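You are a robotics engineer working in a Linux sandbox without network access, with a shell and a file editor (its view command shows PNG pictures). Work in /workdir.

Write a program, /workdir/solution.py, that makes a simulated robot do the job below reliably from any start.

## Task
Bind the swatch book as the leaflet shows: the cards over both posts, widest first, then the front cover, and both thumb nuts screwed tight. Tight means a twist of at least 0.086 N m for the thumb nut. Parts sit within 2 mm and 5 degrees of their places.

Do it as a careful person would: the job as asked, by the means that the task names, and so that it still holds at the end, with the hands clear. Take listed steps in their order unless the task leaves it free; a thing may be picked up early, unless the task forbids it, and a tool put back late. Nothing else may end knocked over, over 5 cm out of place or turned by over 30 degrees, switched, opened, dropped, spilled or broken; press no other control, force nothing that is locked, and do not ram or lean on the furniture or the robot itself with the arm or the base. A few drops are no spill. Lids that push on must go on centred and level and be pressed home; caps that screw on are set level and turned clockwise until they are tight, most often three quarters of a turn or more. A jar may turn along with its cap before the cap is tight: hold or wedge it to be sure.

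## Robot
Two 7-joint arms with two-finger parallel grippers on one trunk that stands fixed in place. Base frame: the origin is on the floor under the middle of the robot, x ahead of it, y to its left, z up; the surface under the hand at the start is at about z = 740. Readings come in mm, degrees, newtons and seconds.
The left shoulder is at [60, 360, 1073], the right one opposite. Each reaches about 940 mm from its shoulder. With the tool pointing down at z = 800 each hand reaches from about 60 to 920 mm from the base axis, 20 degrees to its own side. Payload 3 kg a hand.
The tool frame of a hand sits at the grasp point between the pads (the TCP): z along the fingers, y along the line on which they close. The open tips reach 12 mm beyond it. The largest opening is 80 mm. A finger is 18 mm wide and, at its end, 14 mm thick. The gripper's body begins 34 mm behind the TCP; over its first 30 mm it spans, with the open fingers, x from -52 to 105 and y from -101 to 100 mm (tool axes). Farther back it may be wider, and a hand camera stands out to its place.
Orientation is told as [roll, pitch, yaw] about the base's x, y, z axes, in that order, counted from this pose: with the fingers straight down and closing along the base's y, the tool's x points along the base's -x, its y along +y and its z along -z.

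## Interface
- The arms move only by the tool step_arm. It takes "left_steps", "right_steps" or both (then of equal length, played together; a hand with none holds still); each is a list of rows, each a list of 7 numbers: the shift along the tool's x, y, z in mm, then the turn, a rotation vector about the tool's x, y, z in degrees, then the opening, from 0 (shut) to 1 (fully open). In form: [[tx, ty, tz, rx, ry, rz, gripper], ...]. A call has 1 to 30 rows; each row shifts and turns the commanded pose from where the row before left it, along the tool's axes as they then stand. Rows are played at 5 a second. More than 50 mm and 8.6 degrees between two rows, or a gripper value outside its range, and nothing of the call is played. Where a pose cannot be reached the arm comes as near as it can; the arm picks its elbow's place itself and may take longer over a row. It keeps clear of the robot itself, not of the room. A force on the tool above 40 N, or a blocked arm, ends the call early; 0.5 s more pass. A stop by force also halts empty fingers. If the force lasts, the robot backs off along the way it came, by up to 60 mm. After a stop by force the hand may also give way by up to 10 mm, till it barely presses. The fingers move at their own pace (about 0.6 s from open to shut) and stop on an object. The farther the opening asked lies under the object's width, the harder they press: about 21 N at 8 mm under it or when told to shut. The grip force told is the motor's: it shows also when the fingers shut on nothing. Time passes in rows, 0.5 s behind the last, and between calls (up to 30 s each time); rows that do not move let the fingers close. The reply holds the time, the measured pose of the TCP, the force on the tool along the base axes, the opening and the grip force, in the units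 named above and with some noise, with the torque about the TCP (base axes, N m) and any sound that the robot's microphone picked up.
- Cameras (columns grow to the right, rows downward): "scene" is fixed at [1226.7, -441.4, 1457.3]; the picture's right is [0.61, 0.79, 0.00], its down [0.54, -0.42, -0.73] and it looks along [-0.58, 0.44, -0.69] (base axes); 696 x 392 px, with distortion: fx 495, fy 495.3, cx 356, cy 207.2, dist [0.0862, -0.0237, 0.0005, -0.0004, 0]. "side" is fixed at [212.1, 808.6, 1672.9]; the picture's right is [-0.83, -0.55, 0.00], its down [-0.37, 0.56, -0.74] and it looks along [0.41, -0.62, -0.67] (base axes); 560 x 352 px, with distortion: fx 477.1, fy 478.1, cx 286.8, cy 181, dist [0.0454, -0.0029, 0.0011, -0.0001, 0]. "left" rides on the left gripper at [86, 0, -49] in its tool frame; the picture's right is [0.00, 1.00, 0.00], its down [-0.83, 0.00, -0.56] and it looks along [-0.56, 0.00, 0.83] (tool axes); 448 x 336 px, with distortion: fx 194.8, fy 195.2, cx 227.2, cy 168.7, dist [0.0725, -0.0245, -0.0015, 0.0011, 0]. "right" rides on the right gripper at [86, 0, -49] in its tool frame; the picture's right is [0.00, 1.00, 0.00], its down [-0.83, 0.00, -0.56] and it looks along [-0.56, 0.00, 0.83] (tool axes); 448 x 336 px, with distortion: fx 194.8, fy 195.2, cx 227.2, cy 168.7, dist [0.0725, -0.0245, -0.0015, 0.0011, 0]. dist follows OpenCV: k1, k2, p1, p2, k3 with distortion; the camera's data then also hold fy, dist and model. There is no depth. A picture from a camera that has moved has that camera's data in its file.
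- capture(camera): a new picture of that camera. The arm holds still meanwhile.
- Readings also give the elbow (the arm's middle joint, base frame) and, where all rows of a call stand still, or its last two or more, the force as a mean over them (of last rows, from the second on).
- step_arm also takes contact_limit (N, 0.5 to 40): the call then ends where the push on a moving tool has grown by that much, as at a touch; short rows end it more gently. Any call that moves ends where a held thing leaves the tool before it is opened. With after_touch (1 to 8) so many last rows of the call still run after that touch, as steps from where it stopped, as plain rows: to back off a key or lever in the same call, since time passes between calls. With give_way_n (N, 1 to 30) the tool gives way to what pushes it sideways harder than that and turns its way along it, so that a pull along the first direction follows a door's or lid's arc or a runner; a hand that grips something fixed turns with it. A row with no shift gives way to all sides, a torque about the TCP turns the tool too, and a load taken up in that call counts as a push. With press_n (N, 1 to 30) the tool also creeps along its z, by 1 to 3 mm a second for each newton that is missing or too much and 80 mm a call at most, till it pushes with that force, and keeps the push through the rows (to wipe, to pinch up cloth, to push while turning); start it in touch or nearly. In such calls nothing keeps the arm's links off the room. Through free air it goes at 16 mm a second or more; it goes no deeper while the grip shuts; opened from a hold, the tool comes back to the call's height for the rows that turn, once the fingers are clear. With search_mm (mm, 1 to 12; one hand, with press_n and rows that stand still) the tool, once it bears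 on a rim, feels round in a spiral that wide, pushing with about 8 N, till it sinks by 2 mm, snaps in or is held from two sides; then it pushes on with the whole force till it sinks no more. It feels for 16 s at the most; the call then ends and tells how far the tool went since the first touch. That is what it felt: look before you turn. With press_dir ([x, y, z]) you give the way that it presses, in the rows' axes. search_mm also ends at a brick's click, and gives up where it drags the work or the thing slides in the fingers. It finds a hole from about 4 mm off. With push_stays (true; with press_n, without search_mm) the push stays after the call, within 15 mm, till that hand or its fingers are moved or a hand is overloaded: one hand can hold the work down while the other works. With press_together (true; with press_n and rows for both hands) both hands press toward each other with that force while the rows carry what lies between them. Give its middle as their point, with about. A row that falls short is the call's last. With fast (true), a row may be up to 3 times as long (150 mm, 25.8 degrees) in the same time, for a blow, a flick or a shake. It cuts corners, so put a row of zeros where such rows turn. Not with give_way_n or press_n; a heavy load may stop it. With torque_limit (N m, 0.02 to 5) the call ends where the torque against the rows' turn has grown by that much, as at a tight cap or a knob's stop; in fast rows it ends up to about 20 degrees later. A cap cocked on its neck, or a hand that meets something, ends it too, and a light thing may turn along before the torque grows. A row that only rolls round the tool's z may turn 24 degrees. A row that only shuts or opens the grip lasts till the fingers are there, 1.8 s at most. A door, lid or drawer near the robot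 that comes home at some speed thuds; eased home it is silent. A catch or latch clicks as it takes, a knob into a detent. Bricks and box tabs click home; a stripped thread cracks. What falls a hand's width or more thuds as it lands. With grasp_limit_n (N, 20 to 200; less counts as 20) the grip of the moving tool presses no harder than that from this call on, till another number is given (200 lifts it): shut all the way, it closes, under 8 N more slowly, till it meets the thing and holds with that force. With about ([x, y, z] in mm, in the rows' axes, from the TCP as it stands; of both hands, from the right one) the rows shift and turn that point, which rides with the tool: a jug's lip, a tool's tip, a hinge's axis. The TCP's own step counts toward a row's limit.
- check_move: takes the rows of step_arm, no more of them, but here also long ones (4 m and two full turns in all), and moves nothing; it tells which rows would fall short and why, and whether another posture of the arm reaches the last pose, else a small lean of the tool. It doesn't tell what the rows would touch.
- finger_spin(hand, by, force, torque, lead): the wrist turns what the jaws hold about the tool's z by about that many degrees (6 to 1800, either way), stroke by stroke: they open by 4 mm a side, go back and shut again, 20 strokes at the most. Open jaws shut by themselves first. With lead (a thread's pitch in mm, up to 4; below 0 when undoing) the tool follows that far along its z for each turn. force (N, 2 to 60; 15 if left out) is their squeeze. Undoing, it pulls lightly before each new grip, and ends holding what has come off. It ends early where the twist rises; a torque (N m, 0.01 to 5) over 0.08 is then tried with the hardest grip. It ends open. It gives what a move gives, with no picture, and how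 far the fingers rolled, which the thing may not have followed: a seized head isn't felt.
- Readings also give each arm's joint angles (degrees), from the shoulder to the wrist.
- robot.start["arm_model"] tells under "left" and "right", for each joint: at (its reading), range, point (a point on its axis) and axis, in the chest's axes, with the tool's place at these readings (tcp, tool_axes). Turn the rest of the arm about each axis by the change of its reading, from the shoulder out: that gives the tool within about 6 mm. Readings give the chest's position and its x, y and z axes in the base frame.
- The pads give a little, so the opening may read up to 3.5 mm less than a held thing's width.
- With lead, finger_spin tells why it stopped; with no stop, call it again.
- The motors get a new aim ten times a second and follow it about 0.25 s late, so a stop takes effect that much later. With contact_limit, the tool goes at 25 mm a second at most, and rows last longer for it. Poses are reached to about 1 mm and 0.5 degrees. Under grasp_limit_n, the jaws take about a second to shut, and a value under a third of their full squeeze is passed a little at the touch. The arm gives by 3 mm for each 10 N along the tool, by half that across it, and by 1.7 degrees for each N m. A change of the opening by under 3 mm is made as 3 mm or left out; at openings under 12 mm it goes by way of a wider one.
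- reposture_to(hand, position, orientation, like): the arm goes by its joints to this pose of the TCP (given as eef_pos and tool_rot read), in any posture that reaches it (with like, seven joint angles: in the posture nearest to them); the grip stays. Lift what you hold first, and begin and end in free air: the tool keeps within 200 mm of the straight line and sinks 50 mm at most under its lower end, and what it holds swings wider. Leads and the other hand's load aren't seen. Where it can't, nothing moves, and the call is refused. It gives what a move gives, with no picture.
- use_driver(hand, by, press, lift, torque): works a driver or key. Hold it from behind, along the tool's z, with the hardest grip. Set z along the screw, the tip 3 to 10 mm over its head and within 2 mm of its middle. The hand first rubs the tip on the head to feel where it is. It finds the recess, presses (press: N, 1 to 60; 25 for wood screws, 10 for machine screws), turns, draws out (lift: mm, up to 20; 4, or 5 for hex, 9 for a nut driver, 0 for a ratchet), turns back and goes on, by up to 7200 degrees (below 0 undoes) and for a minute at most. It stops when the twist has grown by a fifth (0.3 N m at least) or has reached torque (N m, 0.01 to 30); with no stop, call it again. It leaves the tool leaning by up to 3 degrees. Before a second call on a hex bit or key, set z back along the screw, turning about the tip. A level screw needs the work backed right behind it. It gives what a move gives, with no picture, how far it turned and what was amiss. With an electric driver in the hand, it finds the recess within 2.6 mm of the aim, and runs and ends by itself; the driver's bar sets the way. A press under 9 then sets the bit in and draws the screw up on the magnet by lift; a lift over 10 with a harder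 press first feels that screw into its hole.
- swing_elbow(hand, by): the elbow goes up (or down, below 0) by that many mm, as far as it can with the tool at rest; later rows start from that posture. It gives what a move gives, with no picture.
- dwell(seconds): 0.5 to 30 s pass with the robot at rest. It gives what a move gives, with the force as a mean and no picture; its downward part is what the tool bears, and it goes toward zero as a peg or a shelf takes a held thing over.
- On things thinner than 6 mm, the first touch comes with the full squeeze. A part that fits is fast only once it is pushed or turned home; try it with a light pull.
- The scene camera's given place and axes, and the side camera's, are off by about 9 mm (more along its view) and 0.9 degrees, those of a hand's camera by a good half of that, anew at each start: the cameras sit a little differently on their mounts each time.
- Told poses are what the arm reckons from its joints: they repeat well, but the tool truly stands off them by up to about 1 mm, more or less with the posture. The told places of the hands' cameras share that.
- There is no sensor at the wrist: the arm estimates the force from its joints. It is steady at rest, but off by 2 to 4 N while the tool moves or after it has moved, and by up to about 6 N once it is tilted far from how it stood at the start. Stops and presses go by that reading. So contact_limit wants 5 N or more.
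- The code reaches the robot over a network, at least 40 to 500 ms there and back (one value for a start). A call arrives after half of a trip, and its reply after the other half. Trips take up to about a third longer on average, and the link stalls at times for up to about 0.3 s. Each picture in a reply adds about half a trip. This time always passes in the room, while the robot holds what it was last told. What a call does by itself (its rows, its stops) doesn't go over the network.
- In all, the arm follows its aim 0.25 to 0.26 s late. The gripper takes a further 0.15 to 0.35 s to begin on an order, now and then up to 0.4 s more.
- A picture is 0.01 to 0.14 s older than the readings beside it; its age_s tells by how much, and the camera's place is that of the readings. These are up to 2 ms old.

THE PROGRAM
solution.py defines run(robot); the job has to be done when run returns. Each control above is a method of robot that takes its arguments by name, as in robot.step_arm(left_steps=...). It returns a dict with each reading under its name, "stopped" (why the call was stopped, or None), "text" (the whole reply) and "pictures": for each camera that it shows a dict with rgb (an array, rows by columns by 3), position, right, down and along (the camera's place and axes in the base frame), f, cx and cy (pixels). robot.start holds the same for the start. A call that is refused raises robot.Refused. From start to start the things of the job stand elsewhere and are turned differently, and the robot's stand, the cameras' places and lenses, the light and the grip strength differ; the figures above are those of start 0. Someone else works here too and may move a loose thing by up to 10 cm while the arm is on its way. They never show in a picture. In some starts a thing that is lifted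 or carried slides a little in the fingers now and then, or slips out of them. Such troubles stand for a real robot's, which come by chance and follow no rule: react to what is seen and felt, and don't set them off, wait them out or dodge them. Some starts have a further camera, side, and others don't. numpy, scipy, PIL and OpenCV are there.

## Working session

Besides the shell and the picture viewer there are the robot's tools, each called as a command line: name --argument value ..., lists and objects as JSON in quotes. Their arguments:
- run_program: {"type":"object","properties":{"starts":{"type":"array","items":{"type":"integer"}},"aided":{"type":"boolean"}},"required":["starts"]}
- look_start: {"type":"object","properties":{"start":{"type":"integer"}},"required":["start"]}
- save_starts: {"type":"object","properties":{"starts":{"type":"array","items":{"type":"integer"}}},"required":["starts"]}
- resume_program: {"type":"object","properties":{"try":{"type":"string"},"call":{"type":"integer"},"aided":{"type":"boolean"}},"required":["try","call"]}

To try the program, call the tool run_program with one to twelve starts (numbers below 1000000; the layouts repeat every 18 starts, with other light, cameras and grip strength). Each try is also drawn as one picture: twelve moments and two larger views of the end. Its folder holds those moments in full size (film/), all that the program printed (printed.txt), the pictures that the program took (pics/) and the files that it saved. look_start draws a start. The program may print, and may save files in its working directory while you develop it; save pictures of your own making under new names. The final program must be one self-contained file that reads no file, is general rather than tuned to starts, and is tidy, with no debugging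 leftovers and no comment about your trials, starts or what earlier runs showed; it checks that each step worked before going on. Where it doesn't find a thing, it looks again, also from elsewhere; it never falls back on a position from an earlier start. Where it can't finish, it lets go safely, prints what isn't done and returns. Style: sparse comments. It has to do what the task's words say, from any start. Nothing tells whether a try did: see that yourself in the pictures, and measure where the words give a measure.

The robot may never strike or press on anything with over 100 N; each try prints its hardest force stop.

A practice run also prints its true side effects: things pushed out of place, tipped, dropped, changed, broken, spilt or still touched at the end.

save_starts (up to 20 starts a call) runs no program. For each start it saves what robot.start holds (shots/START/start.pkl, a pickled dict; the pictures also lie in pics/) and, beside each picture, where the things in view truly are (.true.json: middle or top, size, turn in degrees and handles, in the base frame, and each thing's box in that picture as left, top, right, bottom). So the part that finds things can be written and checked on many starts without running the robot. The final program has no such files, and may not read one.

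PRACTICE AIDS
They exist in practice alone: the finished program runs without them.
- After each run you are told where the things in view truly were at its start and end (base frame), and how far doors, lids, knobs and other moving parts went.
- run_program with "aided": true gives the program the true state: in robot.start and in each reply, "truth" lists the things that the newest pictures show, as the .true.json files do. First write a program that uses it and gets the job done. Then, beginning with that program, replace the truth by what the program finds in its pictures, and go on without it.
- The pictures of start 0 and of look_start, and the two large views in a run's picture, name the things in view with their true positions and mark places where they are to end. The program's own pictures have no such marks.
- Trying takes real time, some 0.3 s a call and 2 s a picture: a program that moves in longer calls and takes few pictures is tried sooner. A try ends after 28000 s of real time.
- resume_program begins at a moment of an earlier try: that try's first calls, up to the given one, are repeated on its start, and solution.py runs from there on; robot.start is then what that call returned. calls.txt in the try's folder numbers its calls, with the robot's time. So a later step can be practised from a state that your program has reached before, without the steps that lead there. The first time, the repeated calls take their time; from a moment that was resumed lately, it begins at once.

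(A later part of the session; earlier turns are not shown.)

View /tmp/sc0.png

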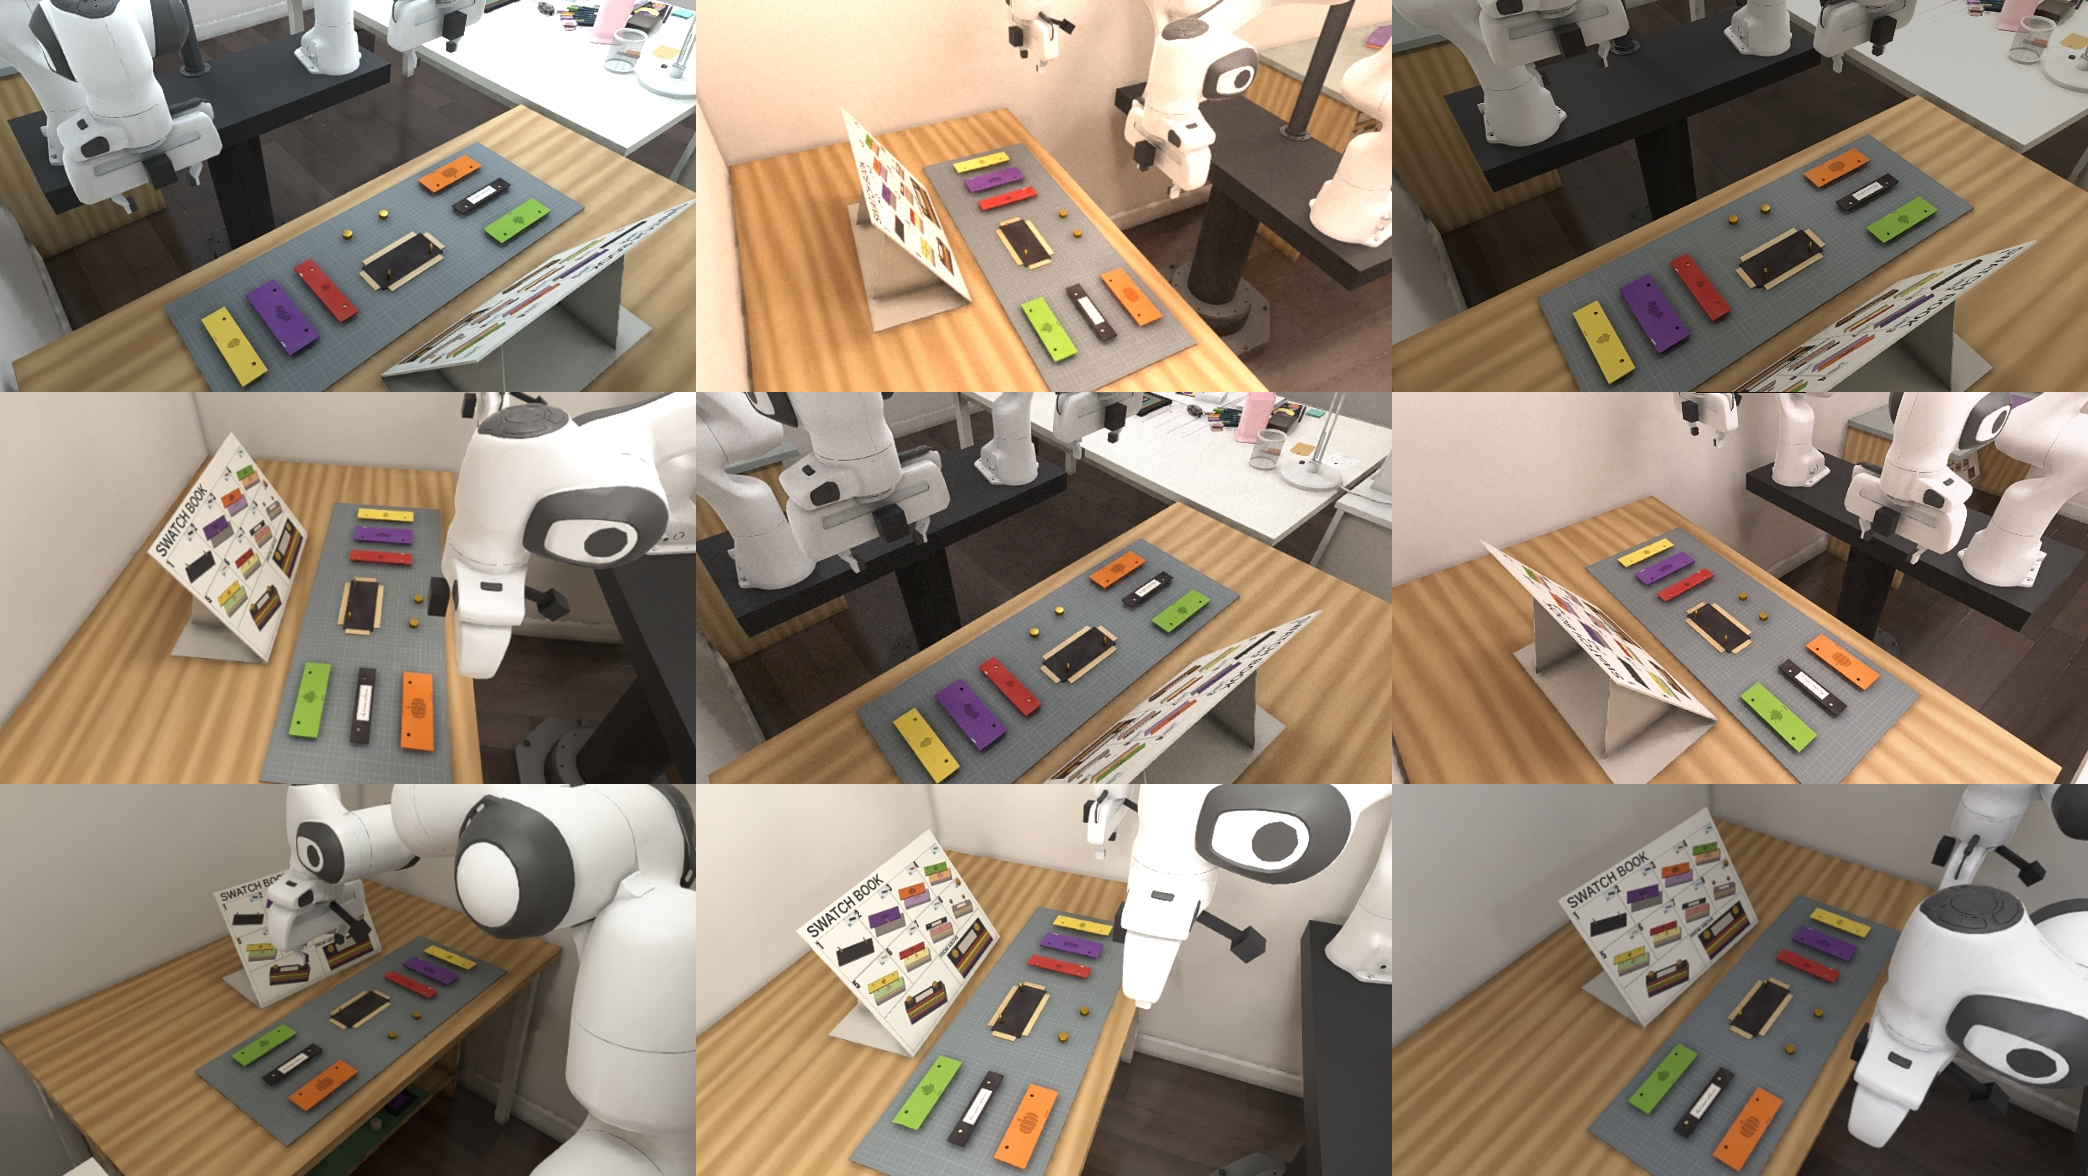

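```bash
mkdir -p /workdir/dev; cd /workdir; cat > dev/base0.py <<'E'
import numpy as np, cv2, pickle
from scipy.spatial.transform import Rotation as Rot
R0 = np.diag([-1.0, 1.0, -1.0])
def rot(rpy): return Rot.from_euler('xyz', rpy, degrees=True).as_matrix() @ R0
class Arm:
    def __init__(s, robot, side, st):
        s.r, s.side, s.st = robot, side, st
        s.g = min(1.0, st['last'][side+'_finger_gap']/80)
    def pose(s):
        L = s.st['last']
        return np.array(L[s.side+'_eef_pos']), rot(L[s.side+'_tool_rot'])
    def rows(s, p, R, g=None, step=45, ang=8, frm=None):
        p0, Ra = frm or s.pose()
        if g is not None: s.g = g
        p = np.array(p, float)
        rv = Rot.from_matrix(Ra.T @ R).as_rotvec()
        n = max(1, int(np.ceil(max(np.linalg.norm(p-p0)/step, np.degrees(np.linalg.norm(rv))/ang))))
        out = []
        for i in range(n):
            Ri = Ra @ Rot.from_rotvec(rv*i/n).as_matrix()
            out.append([*map(float, Ri.T @ (p-p0)/n), *map(float, np.degrees(rv)/n), float(s.g)])
        return out
    def play(s, rows, **k):
        for i in range(0, len(rows), 30):
            s.st['last'] = s.r.step_arm(**{s.side+'_steps': rows[i:i+30]}, **k)
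        s.show()
        return s.st['last']
    def show(s):
        L = s.st['last']; h = s.side
        print(h, 't', L['t'], L[h+'_eef_pos'], L[h+'_tool_rot'], 'F', L[h+'_contact_force'], 'T', L[h+'_ft_torque'], 'gap', L[h+'_finger_gap'], L[h+'_grasp_force'], L['stopped'])
    def go(s, p, rpy, g=None, step=45, ang=8, **k):
        return s.play(s.rows(p, rot(rpy), g, step, ang), **k)
    def snap(s, name=None, cam=None):
        r = s.r.capture(camera=cam or s.side)
        if name: pickle.dump(r, open(name+'.pkl', 'wb'))
        return r
E
cat dev/base0.py > solution.py; cat >> solution.py <<'E'
def run(robot):
    st = {'last': robot.start}
    L, R = Arm(robot, 'left', st), Arm(robot, 'right', st)
    r = L.go([860, 0, 990], [0, -25, 0]); print(r['text']); print(r.keys(), r['pictures'].keys())
    r = L.snap('a'); print(r['text'], r.keys())
    L.go([870, 0, 880], [0, -20, 0]); L.snap('b')
    L.go([800, -5, 830], [0, 0, 0]); L.snap('c')
    L.go([800, -5, 810], [0, 0, -90]); L.snap('d'); print(st['last']['text'])
    L.go([675, 42, 790], [0, 0, -90]); L.snap('e')
    L.go([665, 245, 800], [0, 0, -90]); L.snap('f')
    L.go([760, 245, 800], [0, 0, -90]); L.snap('g')
    L.go([780, 245, 850], [0, 0, 0]); L.snap('h')
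E
```

```text
(no output)
```

run_program --starts '[0]' --aided true

```text
start 0: the program ran to its end; ended at 18 s after 16 calls; force stops 0; side effects: none; picture: runs/002_start0/film.png
truly, at the start (base frame, mm): purple swatch card middle [760.0, -255.0, 755.0], turned 0.0 degrees; orange swatch card middle [665.0, 245.0, 755.0], turned -90.0 degrees; green swatch card middle [855.0, 245.0, 755.0], turned -90.0 degrees; yellow swatch card middle [760.0, -345.0, 755.0], turned 0.0 degrees; red swatch card middle [760.0, -165.0, 755.0], turned 0.0 degrees; front cover middle [760.0, 245.0, 755.0], turned -90.0 degrees; thumb nut middle [675.0, 42.0, 752.0], turned -90.0 degrees; thumb nut middle [675.0, -52.0, 752.0], turned -90.0 degrees; swatch project board middle [760.0, -5.0, 747.0], turned -90.0 degrees; back cover middle [790.0, -5.0, 761.0], turned -90.0 degrees
truly, at the end (base frame, mm): purple swatch card middle [760.0, -255.0, 755.0], turned 0.0 degrees; orange swatch card middle [665.0, 245.0, 755.0], turned -90.0 degrees; green swatch card middle [855.0, 245.0, 755.0], turned -90.0 degrees; yellow swatch card middle [760.0, -345.0, 755.0], turned 0.0 degrees; red swatch card middle [760.0, -165.0, 755.0], turned 0.0 degrees; front cover middle [760.0, 245.0, 755.0], turned -90.0 degrees; thumb nut middle [675.0, 42.0, 752.0], turned -90.0 degrees; thumb nut middle [675.0, -52.0, 752.0], turned -90.0 degrees; back cover middle [790.0, -5.0, 761.0], turned -90.0 degrees; swatch project board middle [760.0, -5.0, 747.0], turned -90.0 degrees; swatch book leaflet middle [1046.0, 20.0, 873.0], turned -91.0 degrees
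.1]
right_finger_gap: 79.9
right_grasp_force: 0.0
right_joint angles: [1.8, 6.6, 0.0, 124.3, 0.0, 49.1, 1.9]
right_elbow: [177.9, -356.0, 1377.2]
left joints allow a turn about the tool's z of: [240.0, -90.0]
chest position: [-0.2, 0.2, 1072.9]
chest axes: [[1.0, -0.0001, 0.0001], [0.0001, 1.0, 0.0], [-0.0001, 0.0, 1.0]]
dict_keys(['stopped', 'text', 't', 'left_eef_pos', 'left_tool_rot', 'left_contact_force', 'left_ft_torque', 'left_finger_gap', 'left_grasp_force', 'left_joint angles', 'left_elbow', 'right_eef_pos', 'right_tool_rot', 'right_contact_force', 'right_ft_torque', 'right_finger_gap', 'right_grasp_force', 'right_joint angles', 'right_elbow', "left joints allow a turn about the tool's z of", 'chest position', 'chest axes', 'truth', 'pictures']) dict_keys([])
taken dict_keys(['stopped', 'text', 'taken', 'truth', 'pictures'])
left t 4.0 [859.0, 1.2, 977.4] [-0.2, -24.3, -0.2] F [0.7, -0.4, 0.7] T [-0.07, -0.11, 0.01] gap 79.9 0.0 None
left t 5.5 [838.4, -0.1, 931.8] [-0.1, -16.9, -0.1] F [-1.2, 2.1, 0.8] T [-0.28, 0.15, -0.05] gap 79.9 0.0 None
left t 7.9 [816.8, -1.3, 871.0] [3.5, -8.3, -45.4] F [1.0, 0.3, 1.6] T [0.05, -0.01, 0.04] gap 79.9 0.1 None
t: 7.9
left_eef_pos: [816.8, -1.3, 871.0]
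left_tool_rot: [3.5, -8.3, -45.4]
left_contact_force: [1.0, 0.3, 1.6]
left_ft_torque: [0.05, -0.01, 0.04]
left_finger_gap: 79.9
left_grasp_force: 0.1
left_joint angles: [26.0, 76.2, -1.5, 26.9, 1.0, 67.9, -19.7]
left_elbow: [354.0, 219.0, 1068.3]
left hand out of reach, approached as far as the arm can: row 7 (row 7: the arm is stretched; short by 10.0 mm and 8.0 degrees)
right_eef_pos: [610.4, -341.9, 981.5]
right_tool_rot: [0.0, 0.0, 0.0]
right_contact_force: [0.2, -1.0, 1.1]
right_ft_torque: [0.24, -0.11, 0.19]
right_finger_gap: 79.9
right_grasp_force: 0.2
right_joint angles: [1.8, 6.6, 0.0, 124.3, 0.0, 49.1, 1.9]
right_elbow: [177.9, -356.0, 1377.2]
left joints allow a turn about the tool's z of: [190.0, -140.0]
chest position: [0.0, 0.2, 1072.9]
chest axes: [[1.0, 0.0, -0.0001], [0.0, 1.0, 0.0], [0.0001, 0.0, 1.0]]
left t 10.4 [675.1, 42.2, 790.0] [0.2, 0.0, -90.1] F [1.8, -0.2, 0.3] T [0.23, 0.19, -0.13] gap 79.9 0.0 None
left t 12.6 [664.4, 246.2, 799.9] [0.1, 0.0, -89.8] F [-0.1, 0.7, -0.9] T [-0.15, -0.11, -0.12] gap 79.9 0.1 None
left t 14.2 [760.2, 243.4, 799.7] [-0.5, 0.0, -89.9] F [0.8, 1.1, -0.7] T [-0.09, -0.13, 0.0] gap 79.9 0.0 None
left t 17.6 [780.5, 244.8, 849.4] [-0.3, -0.3, 0.0] F [-0.5, -0.2, 0.7] T [0.03, -0.19, -0.12] gap 79.9 0.0 None
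```

```bash
cd /workdir; ls -R runs | head -60; cat runs/002_start0/printed.txt | head -40; cat runs/002_start0/calls.txt | cut -c1-200
```

```text
runs:
002_start0

runs/002_start0:
a.pkl
b.pkl
c.pkl
calls.txt
d.pkl
e.pkl
f.pkl
film
film.png
g.pkl
h.pkl
pics
printed.txt
solution.py

runs/002_start0/film:
00_0s.png
01_0s.png
02_5s.png
03_5s.png
04_5s.png
05_11s.png
06_11s.png
07_18s.png
08_18s.png
09_18s.png
10_18s.png
11_18s.png

runs/002_start0/pics:
000_left.json
000_left.png
000_right.json
000_right.png
000_scene.json
000_scene.png
000_side.json
000_side.png
002_left.json
002_left.png
004_left.json
004_left.png
007_left.json
007_left.png
009_left.json
009_left.png
011_left.json
011_left.png
014_left.json
014_left.png
016_left.json
016_left.png
019_left.json
019_left.png
left t 2.6 [859.2, 1.2, 989.9] [-0.1, -25.1, 0.3] F [-1.3, -1.1, 0.2] T [0.01, -0.2, -0.16] gap 79.9 0.1 None
t: 2.6
left_eef_pos: [859.2, 1.2, 989.9]
left_tool_rot: [-0.1, -25.1, 0.3]
left_contact_force: [-1.3, -1.1, 0.2]
left_ft_torque: [0.01, -0.2, -0.16]
left_finger_gap: 79.9
left_grasp_force: 0.1
left_joint angles: [26.1, 68.9, 0.0, 28.0, -12.3, 60.9, 30.3]
left_elbow: [350.7, 216.9, 1110.0]
right_eef_pos: [610.2, -342.0, 981.6]
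right_tool_rot: [0.0, 0.0, 0.0]
right_contact_force: [-1.3, -1.3, 2.7]
right_ft_torque: [0.15, -0.05, 0.1]
right_finger_gap: 79.9
right_grasp_force: 0.0
right_joint angles: [1.8, 6.6, 0.0, 124.3, 0.0, 49.1, 1.9]
right_elbow: [177.9, -356.0, 1377.2]
left joints allow a turn about the tool's z of: [240.0, -90.0]
chest position: [-0.2, 0.2, 1072.9]
chest axes: [[1.0, -0.0001, 0.0001], [0.0001, 1.0, 0.0], [-0.0001, 0.0, 1.0]]
dict_keys(['stopped', 'text', 't', 'left_eef_pos', 'left_tool_rot', 'left_contact_force', 'left_ft_torque', 'left_finger_gap', 'left_grasp_force', 'left_joint angles', 'left_elbow', 'right_eef_pos', 'right_tool_rot', 'right_contact_force', 'right_ft_torque', 'right_finger_gap', 'right_grasp_force', 'right_joint angles', 'right_elbow', "left joints allow a turn about the tool's z of", 'chest position', 'chest axes', 'truth', 'pictures']) dict_keys([])
taken dict_keys(['stopped', 'text', 'taken', 'truth', 'pictures'])
left t 4.0 [859.0, 1.2, 977.4] [-0.2, -24.3, -0.2] F [0.7, -0.4, 0.7] T [-0.07, -0.11, 0.01] gap 79.9 0.0 None
left t 5.5 [838.4, -0.1, 931.8] [-0.1, -16.9, -0.1] F [-1.2, 2.1, 0.8] T [-0.28, 0.15, -0.05] gap 79.9 0.0 None
left t 7.9 [816.8, -1.3, 871.0] [3.5, -8.3, -45.4] F [1.0, 0.3, 1.6] T [0.05, -0.01, 0.04] gap 79.9 0.1 None
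t: 7.9
left_eef_pos: [816.8, -1.3, 871.0]
left_tool_rot: [3.5, -8.3, -45.4]
left_contact_force: [1.0, 0.3, 1.6]
left_ft_torque: [0.05, -0.01, 0.04]
left_finger_gap: 79.9
left_grasp_force: 0.1
left_joint angles: [26.0, 76.2, -1.5, 26.9, 1.0, 67.9, -19.7]
left_elbow: [354.0, 219.0, 1068.3]
left hand out of reach, approached as far as the arm can: row 7 (row 7: the arm is stretched; short by 10.0 mm and 8.0 degrees)
right_eef_pos: [610.4, -341.9, 981.5]
right_tool_rot: [0.0, 0.0, 0.0]
right_contact_force: [0.2, -1.0, 1.1]
right_ft_torque: [0.24, -0.11, 0.19]
1 2.6 s step_arm
2 2.8 s capture
3 4.0 s step_arm
4 4.2 s capture
5 5.5 s step_arm
6 5.7 s capture
7 7.9 s step_arm
8 8.1 s capture
9 10.4 s step_arm
10 10.6 s capture
11 12.6 s step_arm
12 12.8 s capture
13 14.2 s step_arm
14 14.4 s capture
15 17.6 s step_arm
16 17.9 s capture
```

```bash
cd /workdir; cat > dev/mont.py <<'E'
import sys, cv2, numpy as np
out, cols, sc = sys.argv[1], int(sys.argv[2]), float(sys.argv[3])
ims = [cv2.imread(f) for f in sys.argv[4:]]
h, w = ims[0].shape[:2]
ims = [cv2.resize(i, (int(w*sc), int(h*sc)), interpolation=cv2.INTER_CUBIC if sc > 1 else cv2.INTER_AREA) for i in ims]
while len(ims) % cols: ims.append(np.zeros_like(ims[0]))
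cv2.imwrite(out, np.vstack([np.hstack(ims[i:i+cols]) for i in range(0, len(ims), cols)]))
E
cd runs/002_start0/pics; python3 /workdir/dev/mont.py /tmp/m.png 2 2 002_left.png 009_left.png 011_left.png 014_left.png 016_left.png 019_left.png
```

```text
(no output)
```

View /tmp/m.png

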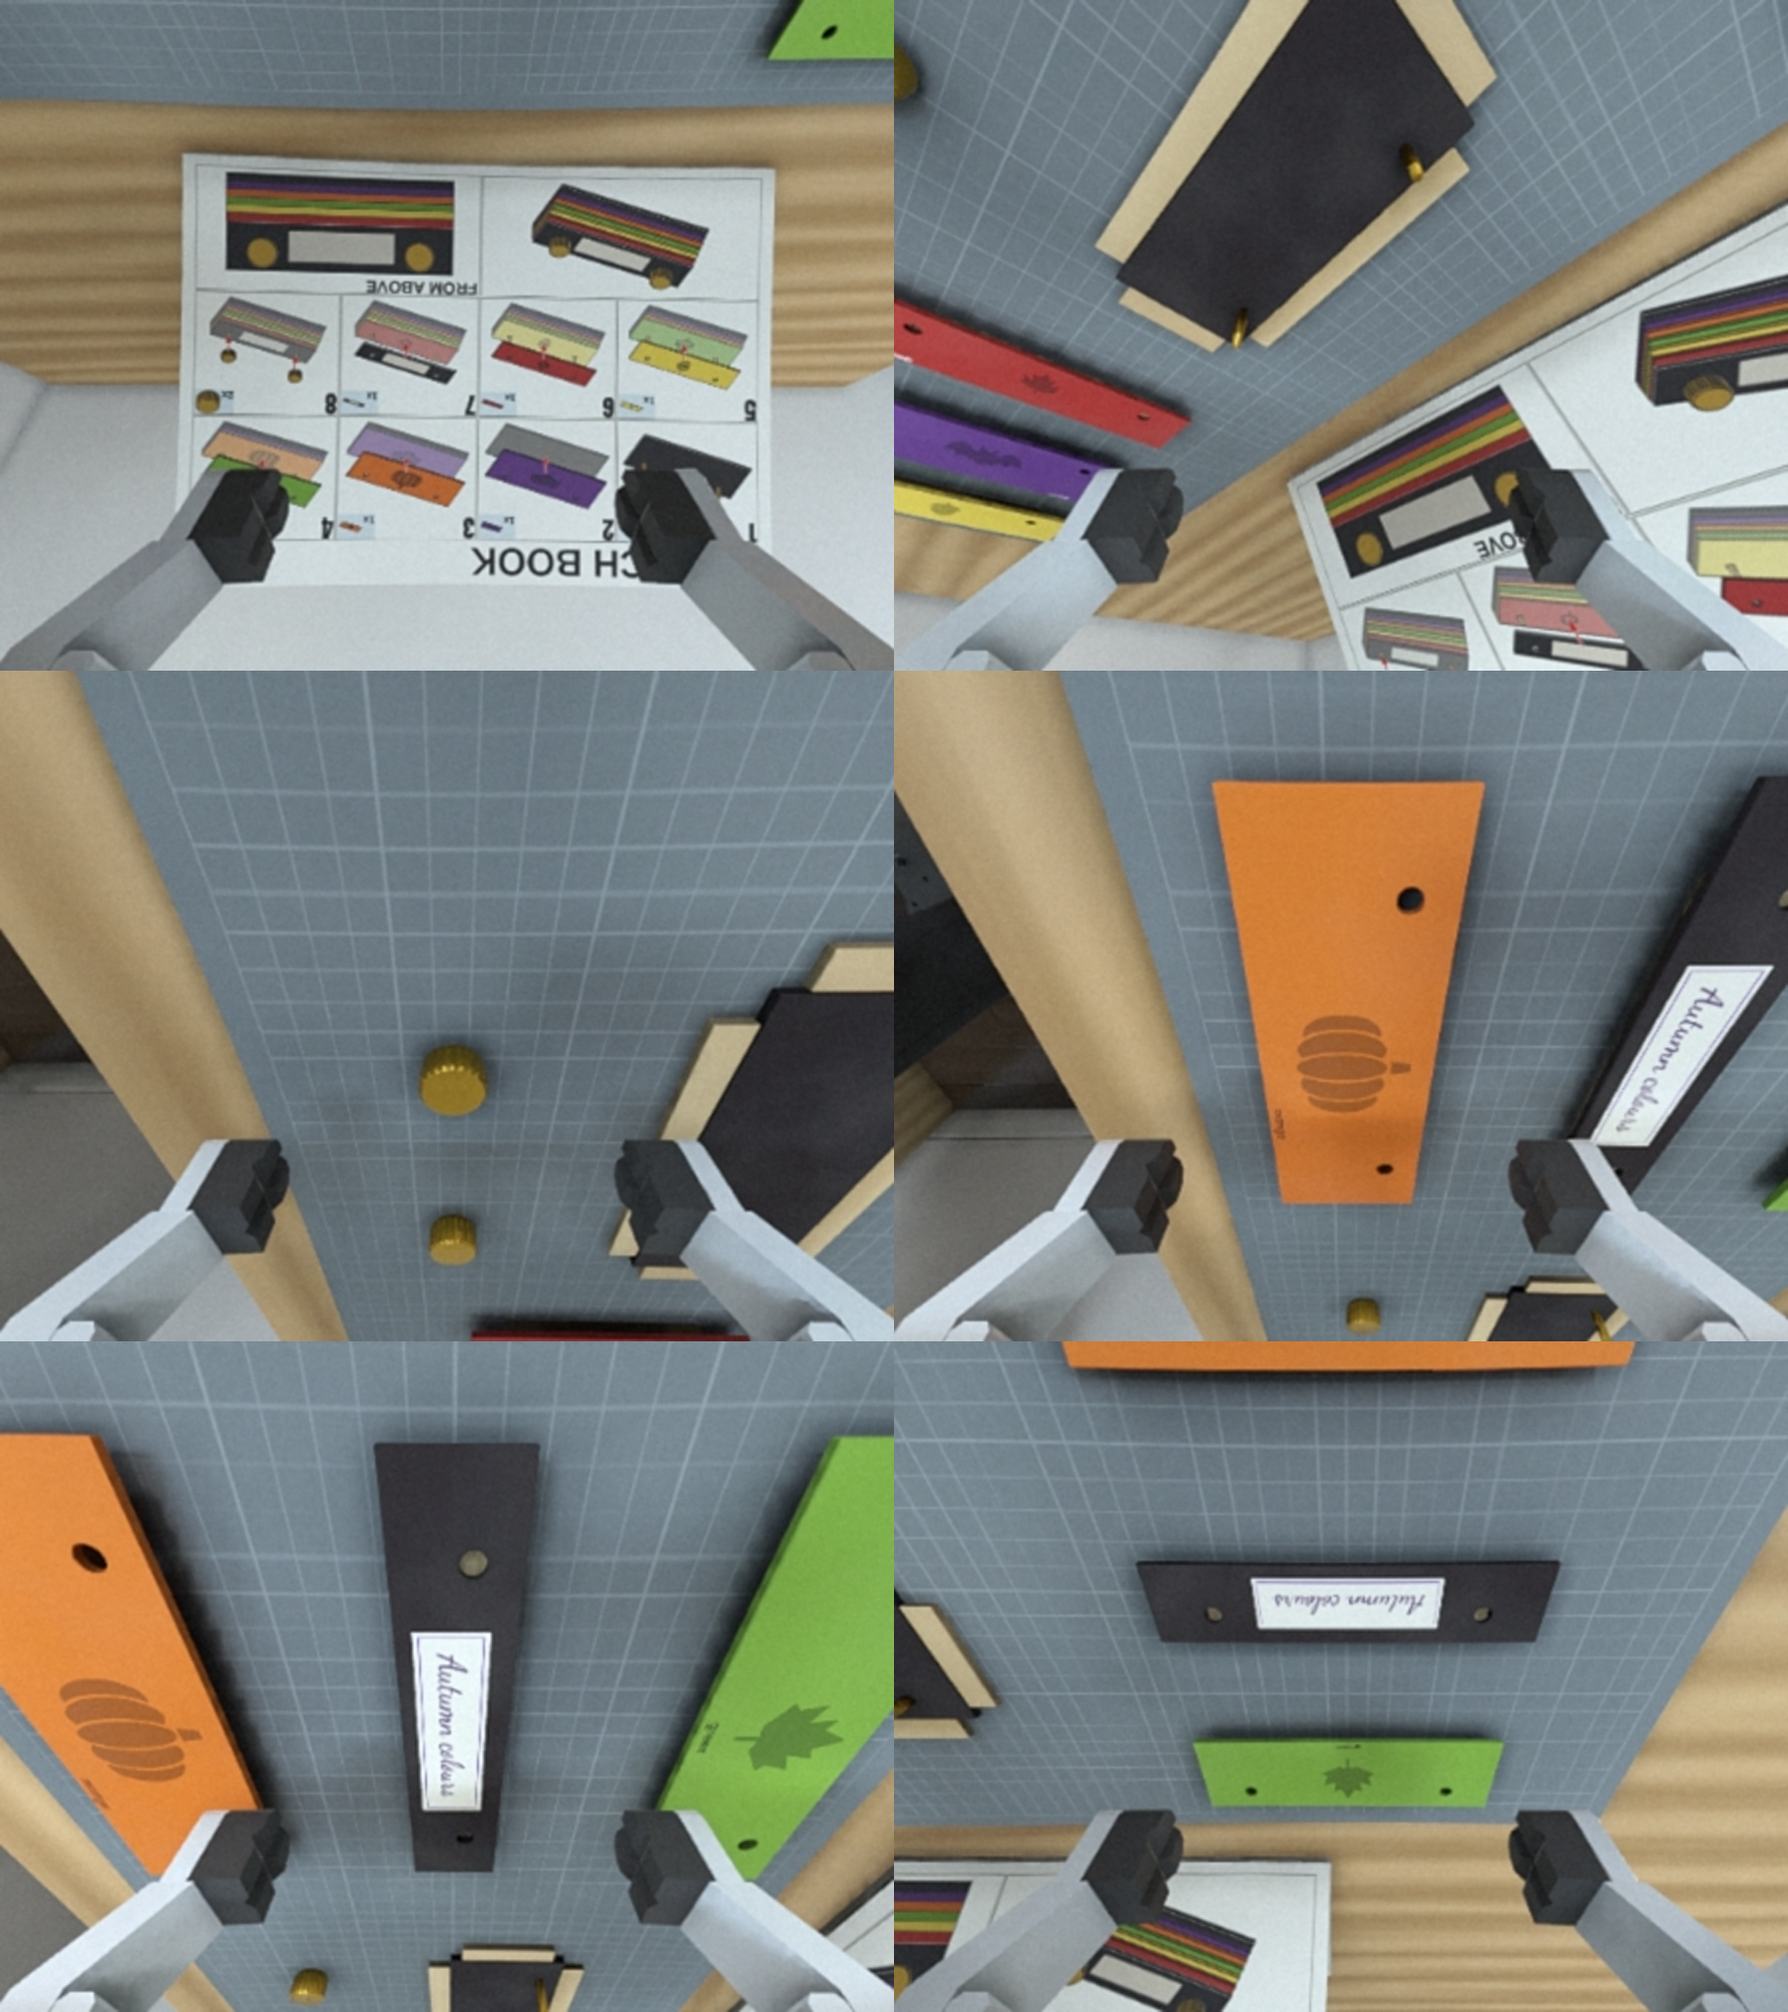

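```bash
cd /workdir; cat dev/base0.py > solution.py; cat >> solution.py <<'E'
def run(robot):
    st = {'last': robot.start}
    L, R = Arm(robot, 'left', st), Arm(robot, 'right', st)
    data = []
    def shot(a):
        r = a.snap(); data.append((a.side, {k: v for k, v in st['last'].items() if k != 'pictures'}, r['pictures'][a.side], r.get('truth')))
    R.go([550, -400, 1000], [0, 0, 0])
    for p, o in [([760, 95, 800], [0, 0, -90]), ([760, 60, 795], [0, 0, -90]), ([790, 145, 790], [0, 0, 0]), ([775, 45, 795], [0, 0, -20]), ([740, 95, 850], [0, 0, 0]),
                 ([785, 150, 770], [0, -22, 0]), ([660, 142, 765], [0, -22, 0]), ([640, 345, 775], [0, -22, 0]), ([615, 400, 770], [0, -22, -90]), ([700, 95, 900], [0, 0, 60])]:
        q = list(p); q[2] = max(q[2], 830)
        L.go(q, o); L.go(p, o); shot(L); L.go(q, o)
    L.go([600, 40, 950], [-90, 0, 0], g=0.4)
    R.go([600, -30, 930], [0, -30, 90]); shot(R)
    shot(L)
    L.go([600, 40, 950], [0, -30, -90], g=0.4)
    R.go([600, -20, 950], [0, -50, 90]); shot(R)
    pickle.dump(data, open('data.pkl', 'wb'))
E
```

```text
(no output)
```

run_program --starts '[7]' --aided true

```text
start 7: the program ran to its end; ended at 61 s after 48 calls; force stops 0; side effects: none; picture: runs/003_start7/film.png
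truly, at the start (base frame, mm): purple swatch card middle [710.0, -155.0, 755.0], turned 0.0 degrees; orange swatch card middle [615.0, 345.0, 755.0], turned -90.0 degrees; green swatch card middle [805.0, 345.0, 755.0], turned -90.0 degrees; yellow swatch card middle [710.0, -245.0, 755.0], turned 0.0 degrees; red swatch card middle [710.0, -65.0, 755.0], turned 0.0 degrees; front cover middle [710.0, 345.0, 755.0], turned -90.0 degrees; thumb nut middle [625.0, 142.0, 752.0], turned -90.0 degrees; thumb nut middle [608.0, 56.0, 752.0], turned -13.0 degrees; swatch project board middle [710.0, 95.0, 747.0], turned -90.0 degrees; back cover middle [740.0, 95.0, 761.0], turned -90.0 degrees
truly, at the end (base frame, mm): purple swatch card middle [710.0, -155.0, 755.0], turned 0.0 degrees; orange swatch card middle [615.0, 345.0, 755.0], turned -90.0 degrees; green swatch card middle [805.0, 345.0, 755.0], turned -90.0 degrees; yellow swatch card middle [710.0, -245.0, 755.0], turned 0.0 degrees; red swatch card middle [710.0, -65.0, 755.0], turned 0.0 degrees; front cover middle [710.0, 345.0, 755.0], turned -90.0 degrees; thumb nut middle [625.0, 142.0, 752.0], turned -90.0 degrees; thumb nut middle [608.0, 56.0, 752.0], turned -13.0 degrees; swatch project board middle [710.0, 95.0, 747.0], turned -90.0 degrees; back cover middle [740.0, 95.0, 761.0], turned -90.0 degrees; swatch book leaflet middle [986.0, 78.0, 873.0], turned -88.0 degrees
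 [-0.04, -0.1, -0.17] gap 80.1 0.1 None
left t 21.1 [738.9, 94.6, 849.6] [0.0, 0.1, 0.0] F [0.1, 0.2, 0.6] T [0.19, -0.17, -0.15] gap 80.1 0.1 None
left t 22.0 [741.3, 95.3, 849.9] [0.0, 0.0, 0.0] F [-0.5, 0.4, 0.1] T [0.24, -0.24, -0.14] gap 80.1 0.0 None
left t 23.2 [739.4, 95.0, 850.4] [-0.1, 0.0, 0.0] F [0.7, 0.8, -0.8] T [0.13, -0.06, -0.07] gap 80.1 0.0 None
left t 24.6 [785.3, 150.1, 830.1] [0.1, -22.2, -0.1] F [-0.3, 0.8, 0.1] T [0.07, -0.25, -0.16] gap 80.1 0.1 None
left t 25.7 [785.5, 149.9, 770.1] [0.2, -22.2, -0.1] F [1.1, 0.1, 1.5] T [0.21, -0.02, -0.1] gap 80.1 0.0 None
left t 27.1 [784.1, 150.4, 829.0] [0.0, -21.7, -0.1] F [0.0, 1.4, -0.5] T [-0.1, -0.08, -0.06] gap 80.1 0.0 None
left t 28.6 [660.4, 141.3, 830.0] [-0.2, -22.1, 0.0] F [1.3, 1.3, -1.5] T [0.18, -0.05, -0.18] gap 80.1 0.1 None
left t 29.7 [660.5, 142.3, 765.9] [-0.2, -22.0, 0.0] F [2.6, 0.5, -0.4] T [0.0, 0.04, -0.09] gap 80.1 0.0 None
left t 31.1 [660.0, 141.3, 829.7] [0.2, -22.1, 0.2] F [1.1, 2.3, -1.1] T [-0.02, -0.13, -0.2] gap 80.1 0.0 None
left t 33.1 [639.4, 345.9, 830.2] [0.0, -21.8, 0.0] F [0.4, 0.5, -0.8] T [0.05, -0.19, -0.11] gap 80.1 0.1 None
left t 34.2 [640.6, 344.7, 775.2] [0.0, -21.8, 0.1] F [0.7, 1.1, -0.7] T [-0.04, -0.09, -0.1] gap 80.1 0.1 None
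left t 35.6 [639.4, 345.4, 828.6] [0.2, -22.2, -0.1] F [1.1, 1.3, -1.3] T [0.09, -0.14, -0.1] gap 80.1 0.0 None
left t 38.9 [615.3, 400.6, 830.5] [0.0, -22.3, -90.2] F [1.5, -0.2, -0.3] T [0.21, 0.11, -0.13] gap 80.1 0.1 None
left t 40.0 [614.9, 398.8, 770.5] [0.1, -21.9, -89.8] F [1.0, 1.0, 0.3] T [-0.02, 0.23, 0.0] gap 80.1 0.1 None
left t 41.4 [615.2, 400.6, 829.0] [0.1, -21.7, -90.2] F [-0.3, -0.9, -0.9] T [0.23, -0.07, -0.03] gap 80.1 0.0 None
left t 45.9 [700.0, 95.2, 902.8] [-0.2, 0.3, 60.1] F [0.4, 0.8, 0.3] T [0.02, -0.05, -0.08] gap 80.1 0.0 None
left t 46.8 [700.3, 95.7, 899.7] [0.1, 0.0, 59.9] F [0.7, 0.7, -0.4] T [-0.02, 0.01, -0.03] gap 80.1 0.1 None
left t 48.0 [699.5, 94.1, 899.5] [0.1, 0.0, 59.9] F [0.6, 1.9, 0.2] T [-0.17, 0.01, -0.07] gap 80.1 0.1 None
left t 51.6 [600.8, 40.8, 950.8] [-90.3, -0.3, 0.3] F [3.8, -0.5, -0.9] T [-0.05, 0.31, -0.29] gap 31.8 0.1 None
right t 54.7 [599.3, -30.3, 930.0] [0.1, -30.1, 90.1] F [-0.7, -0.4, -0.7] T [0.08, -0.26, -0.12] gap 80.1 0.1 None
left t 58.9 [599.7, 39.9, 949.7] [0.0, -30.1, -90.0] F [0.6, -0.7, -0.3] T [0.0, 0.01, 0.0] gap 31.8 0.1 None
right t 60.2 [600.5, -19.4, 950.6] [-0.5, -50.0, 90.7] F [-0.4, 0.1, -1.8] T [0.37, -0.42, 0.09] gap 80.1 0.2 None
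```

```bash
cd /workdir/runs/003_start7; ls pics | grep png | tr '\n' ' '; python3 /workdir/dev/mont.py /tmp/m.png 4 1 $(ls pics/*.png | tail -n +5)
```

```text
000_left.png 000_right.png 000_scene.png 000_side.png 005_left.png 009_left.png 014_left.png 018_left.png 023_left.png 028_left.png 032_left.png 037_left.png 042_left.png 047_left.png 052_right.png 053_left.png 057_right.png 
```

View /tmp/m.png

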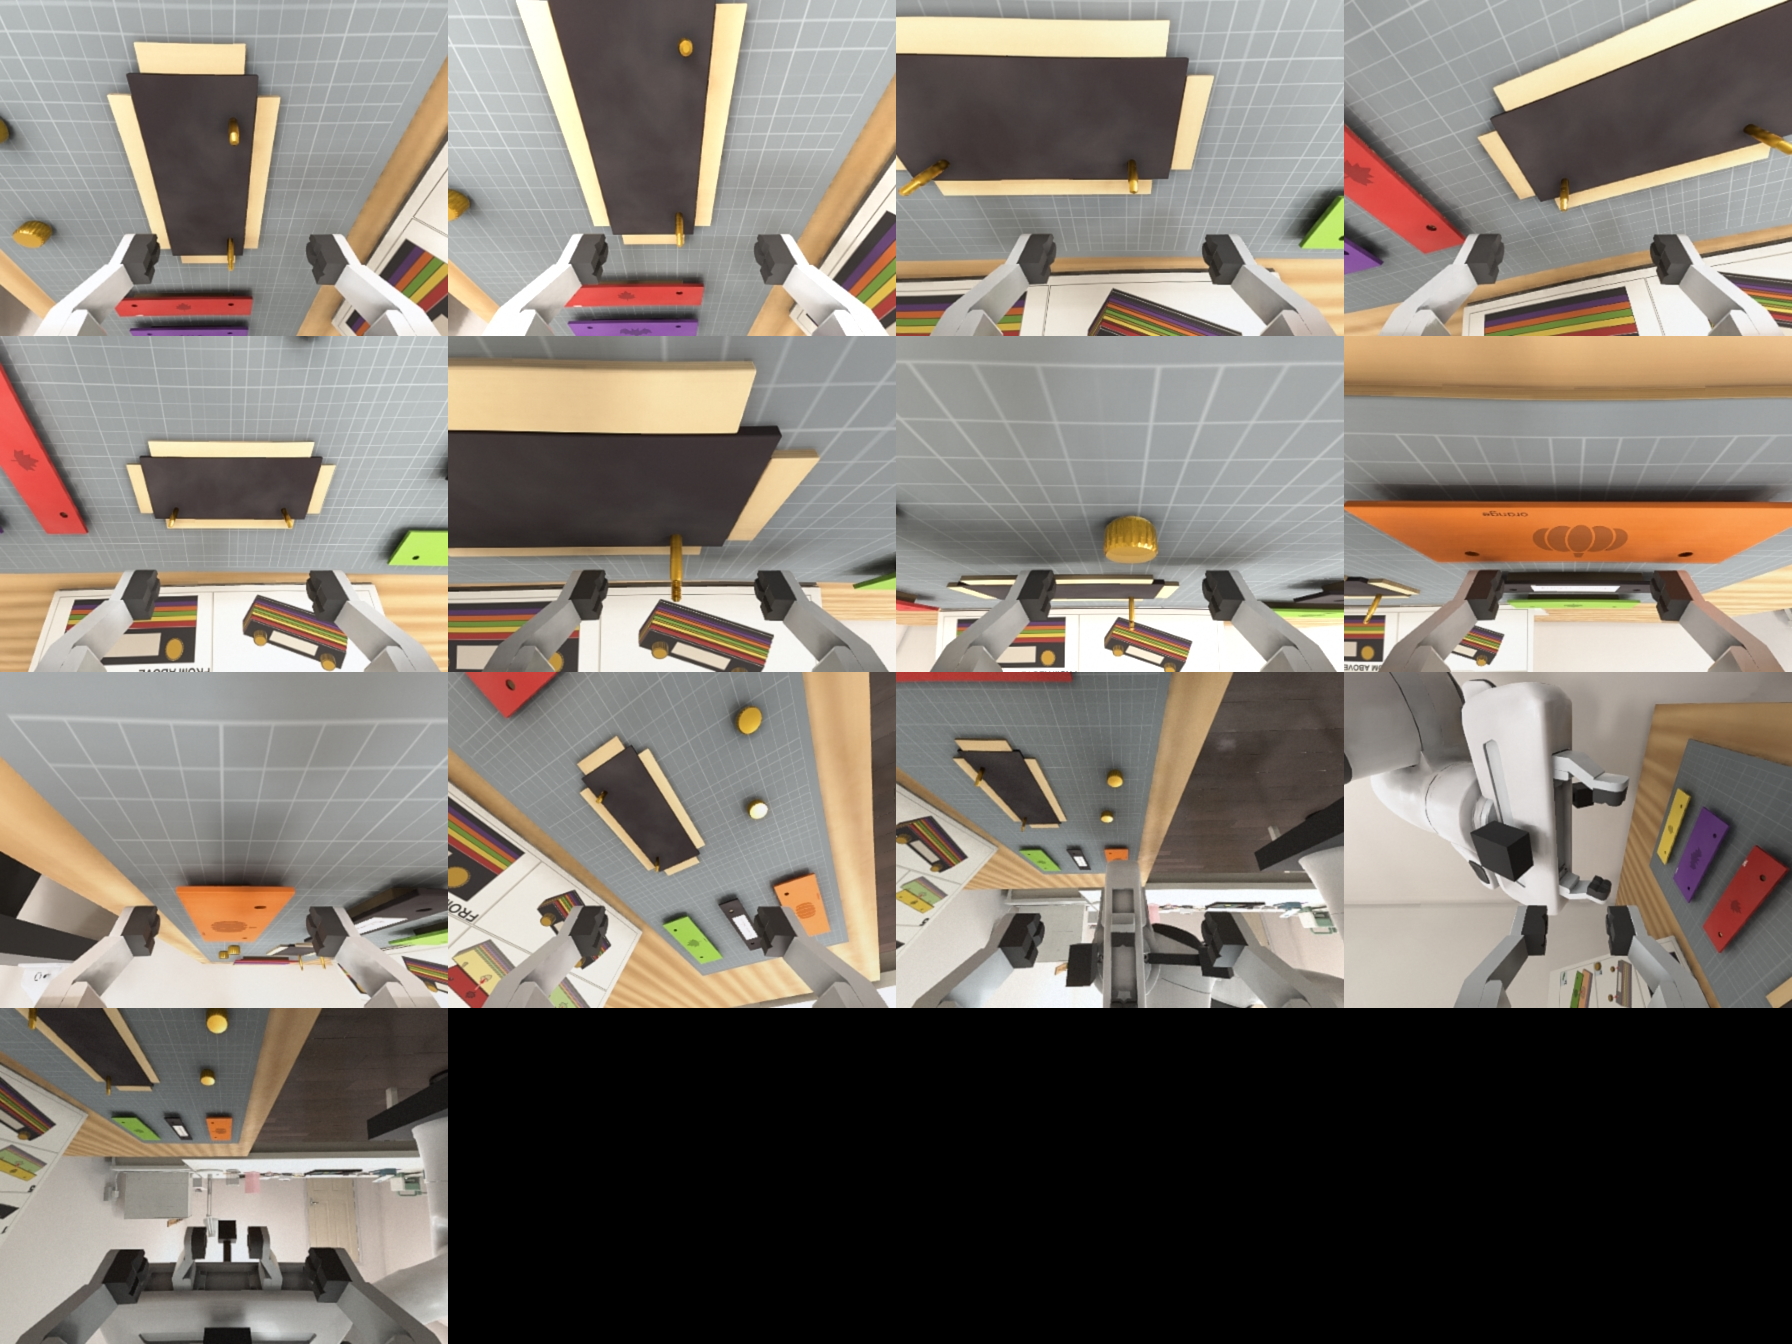

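```bash
cd /workdir; cat > dev/crop.py <<'E'
import sys, cv2, numpy as np
# out cols size file:cx:cy:half ...
out, cols, size = sys.argv[1], int(sys.argv[2]), int(sys.argv[3])
ims = []
for a in sys.argv[4:]:
    f, x, y, h = a.split(':'); x, y, h = int(x), int(y), int(h)
    i = cv2.copyMakeBorder(cv2.imread(f), h, h, h, h, 0)
    ims.append(cv2.resize(i[y:y+2*h, x:x+2*h], (size, size), interpolation=cv2.INTER_CUBIC))
while len(ims) % cols: ims.append(np.zeros_like(ims[0]))
cv2.imwrite(out, np.vstack([np.hstack(ims[i:i+cols]) for i in range(0, len(ims), cols)]))
E
cd runs/003_start7/pics; python3 /workdir/dev/crop.py /tmp/m.png 3 420 028_left.png:228:232:42 032_left.png:235:205:42 005_left.png:140:260:35 057_right.png:227:235:55 009_left.png:237:47:20 053_left.png:255:115:40
```

```text
(no output)
```

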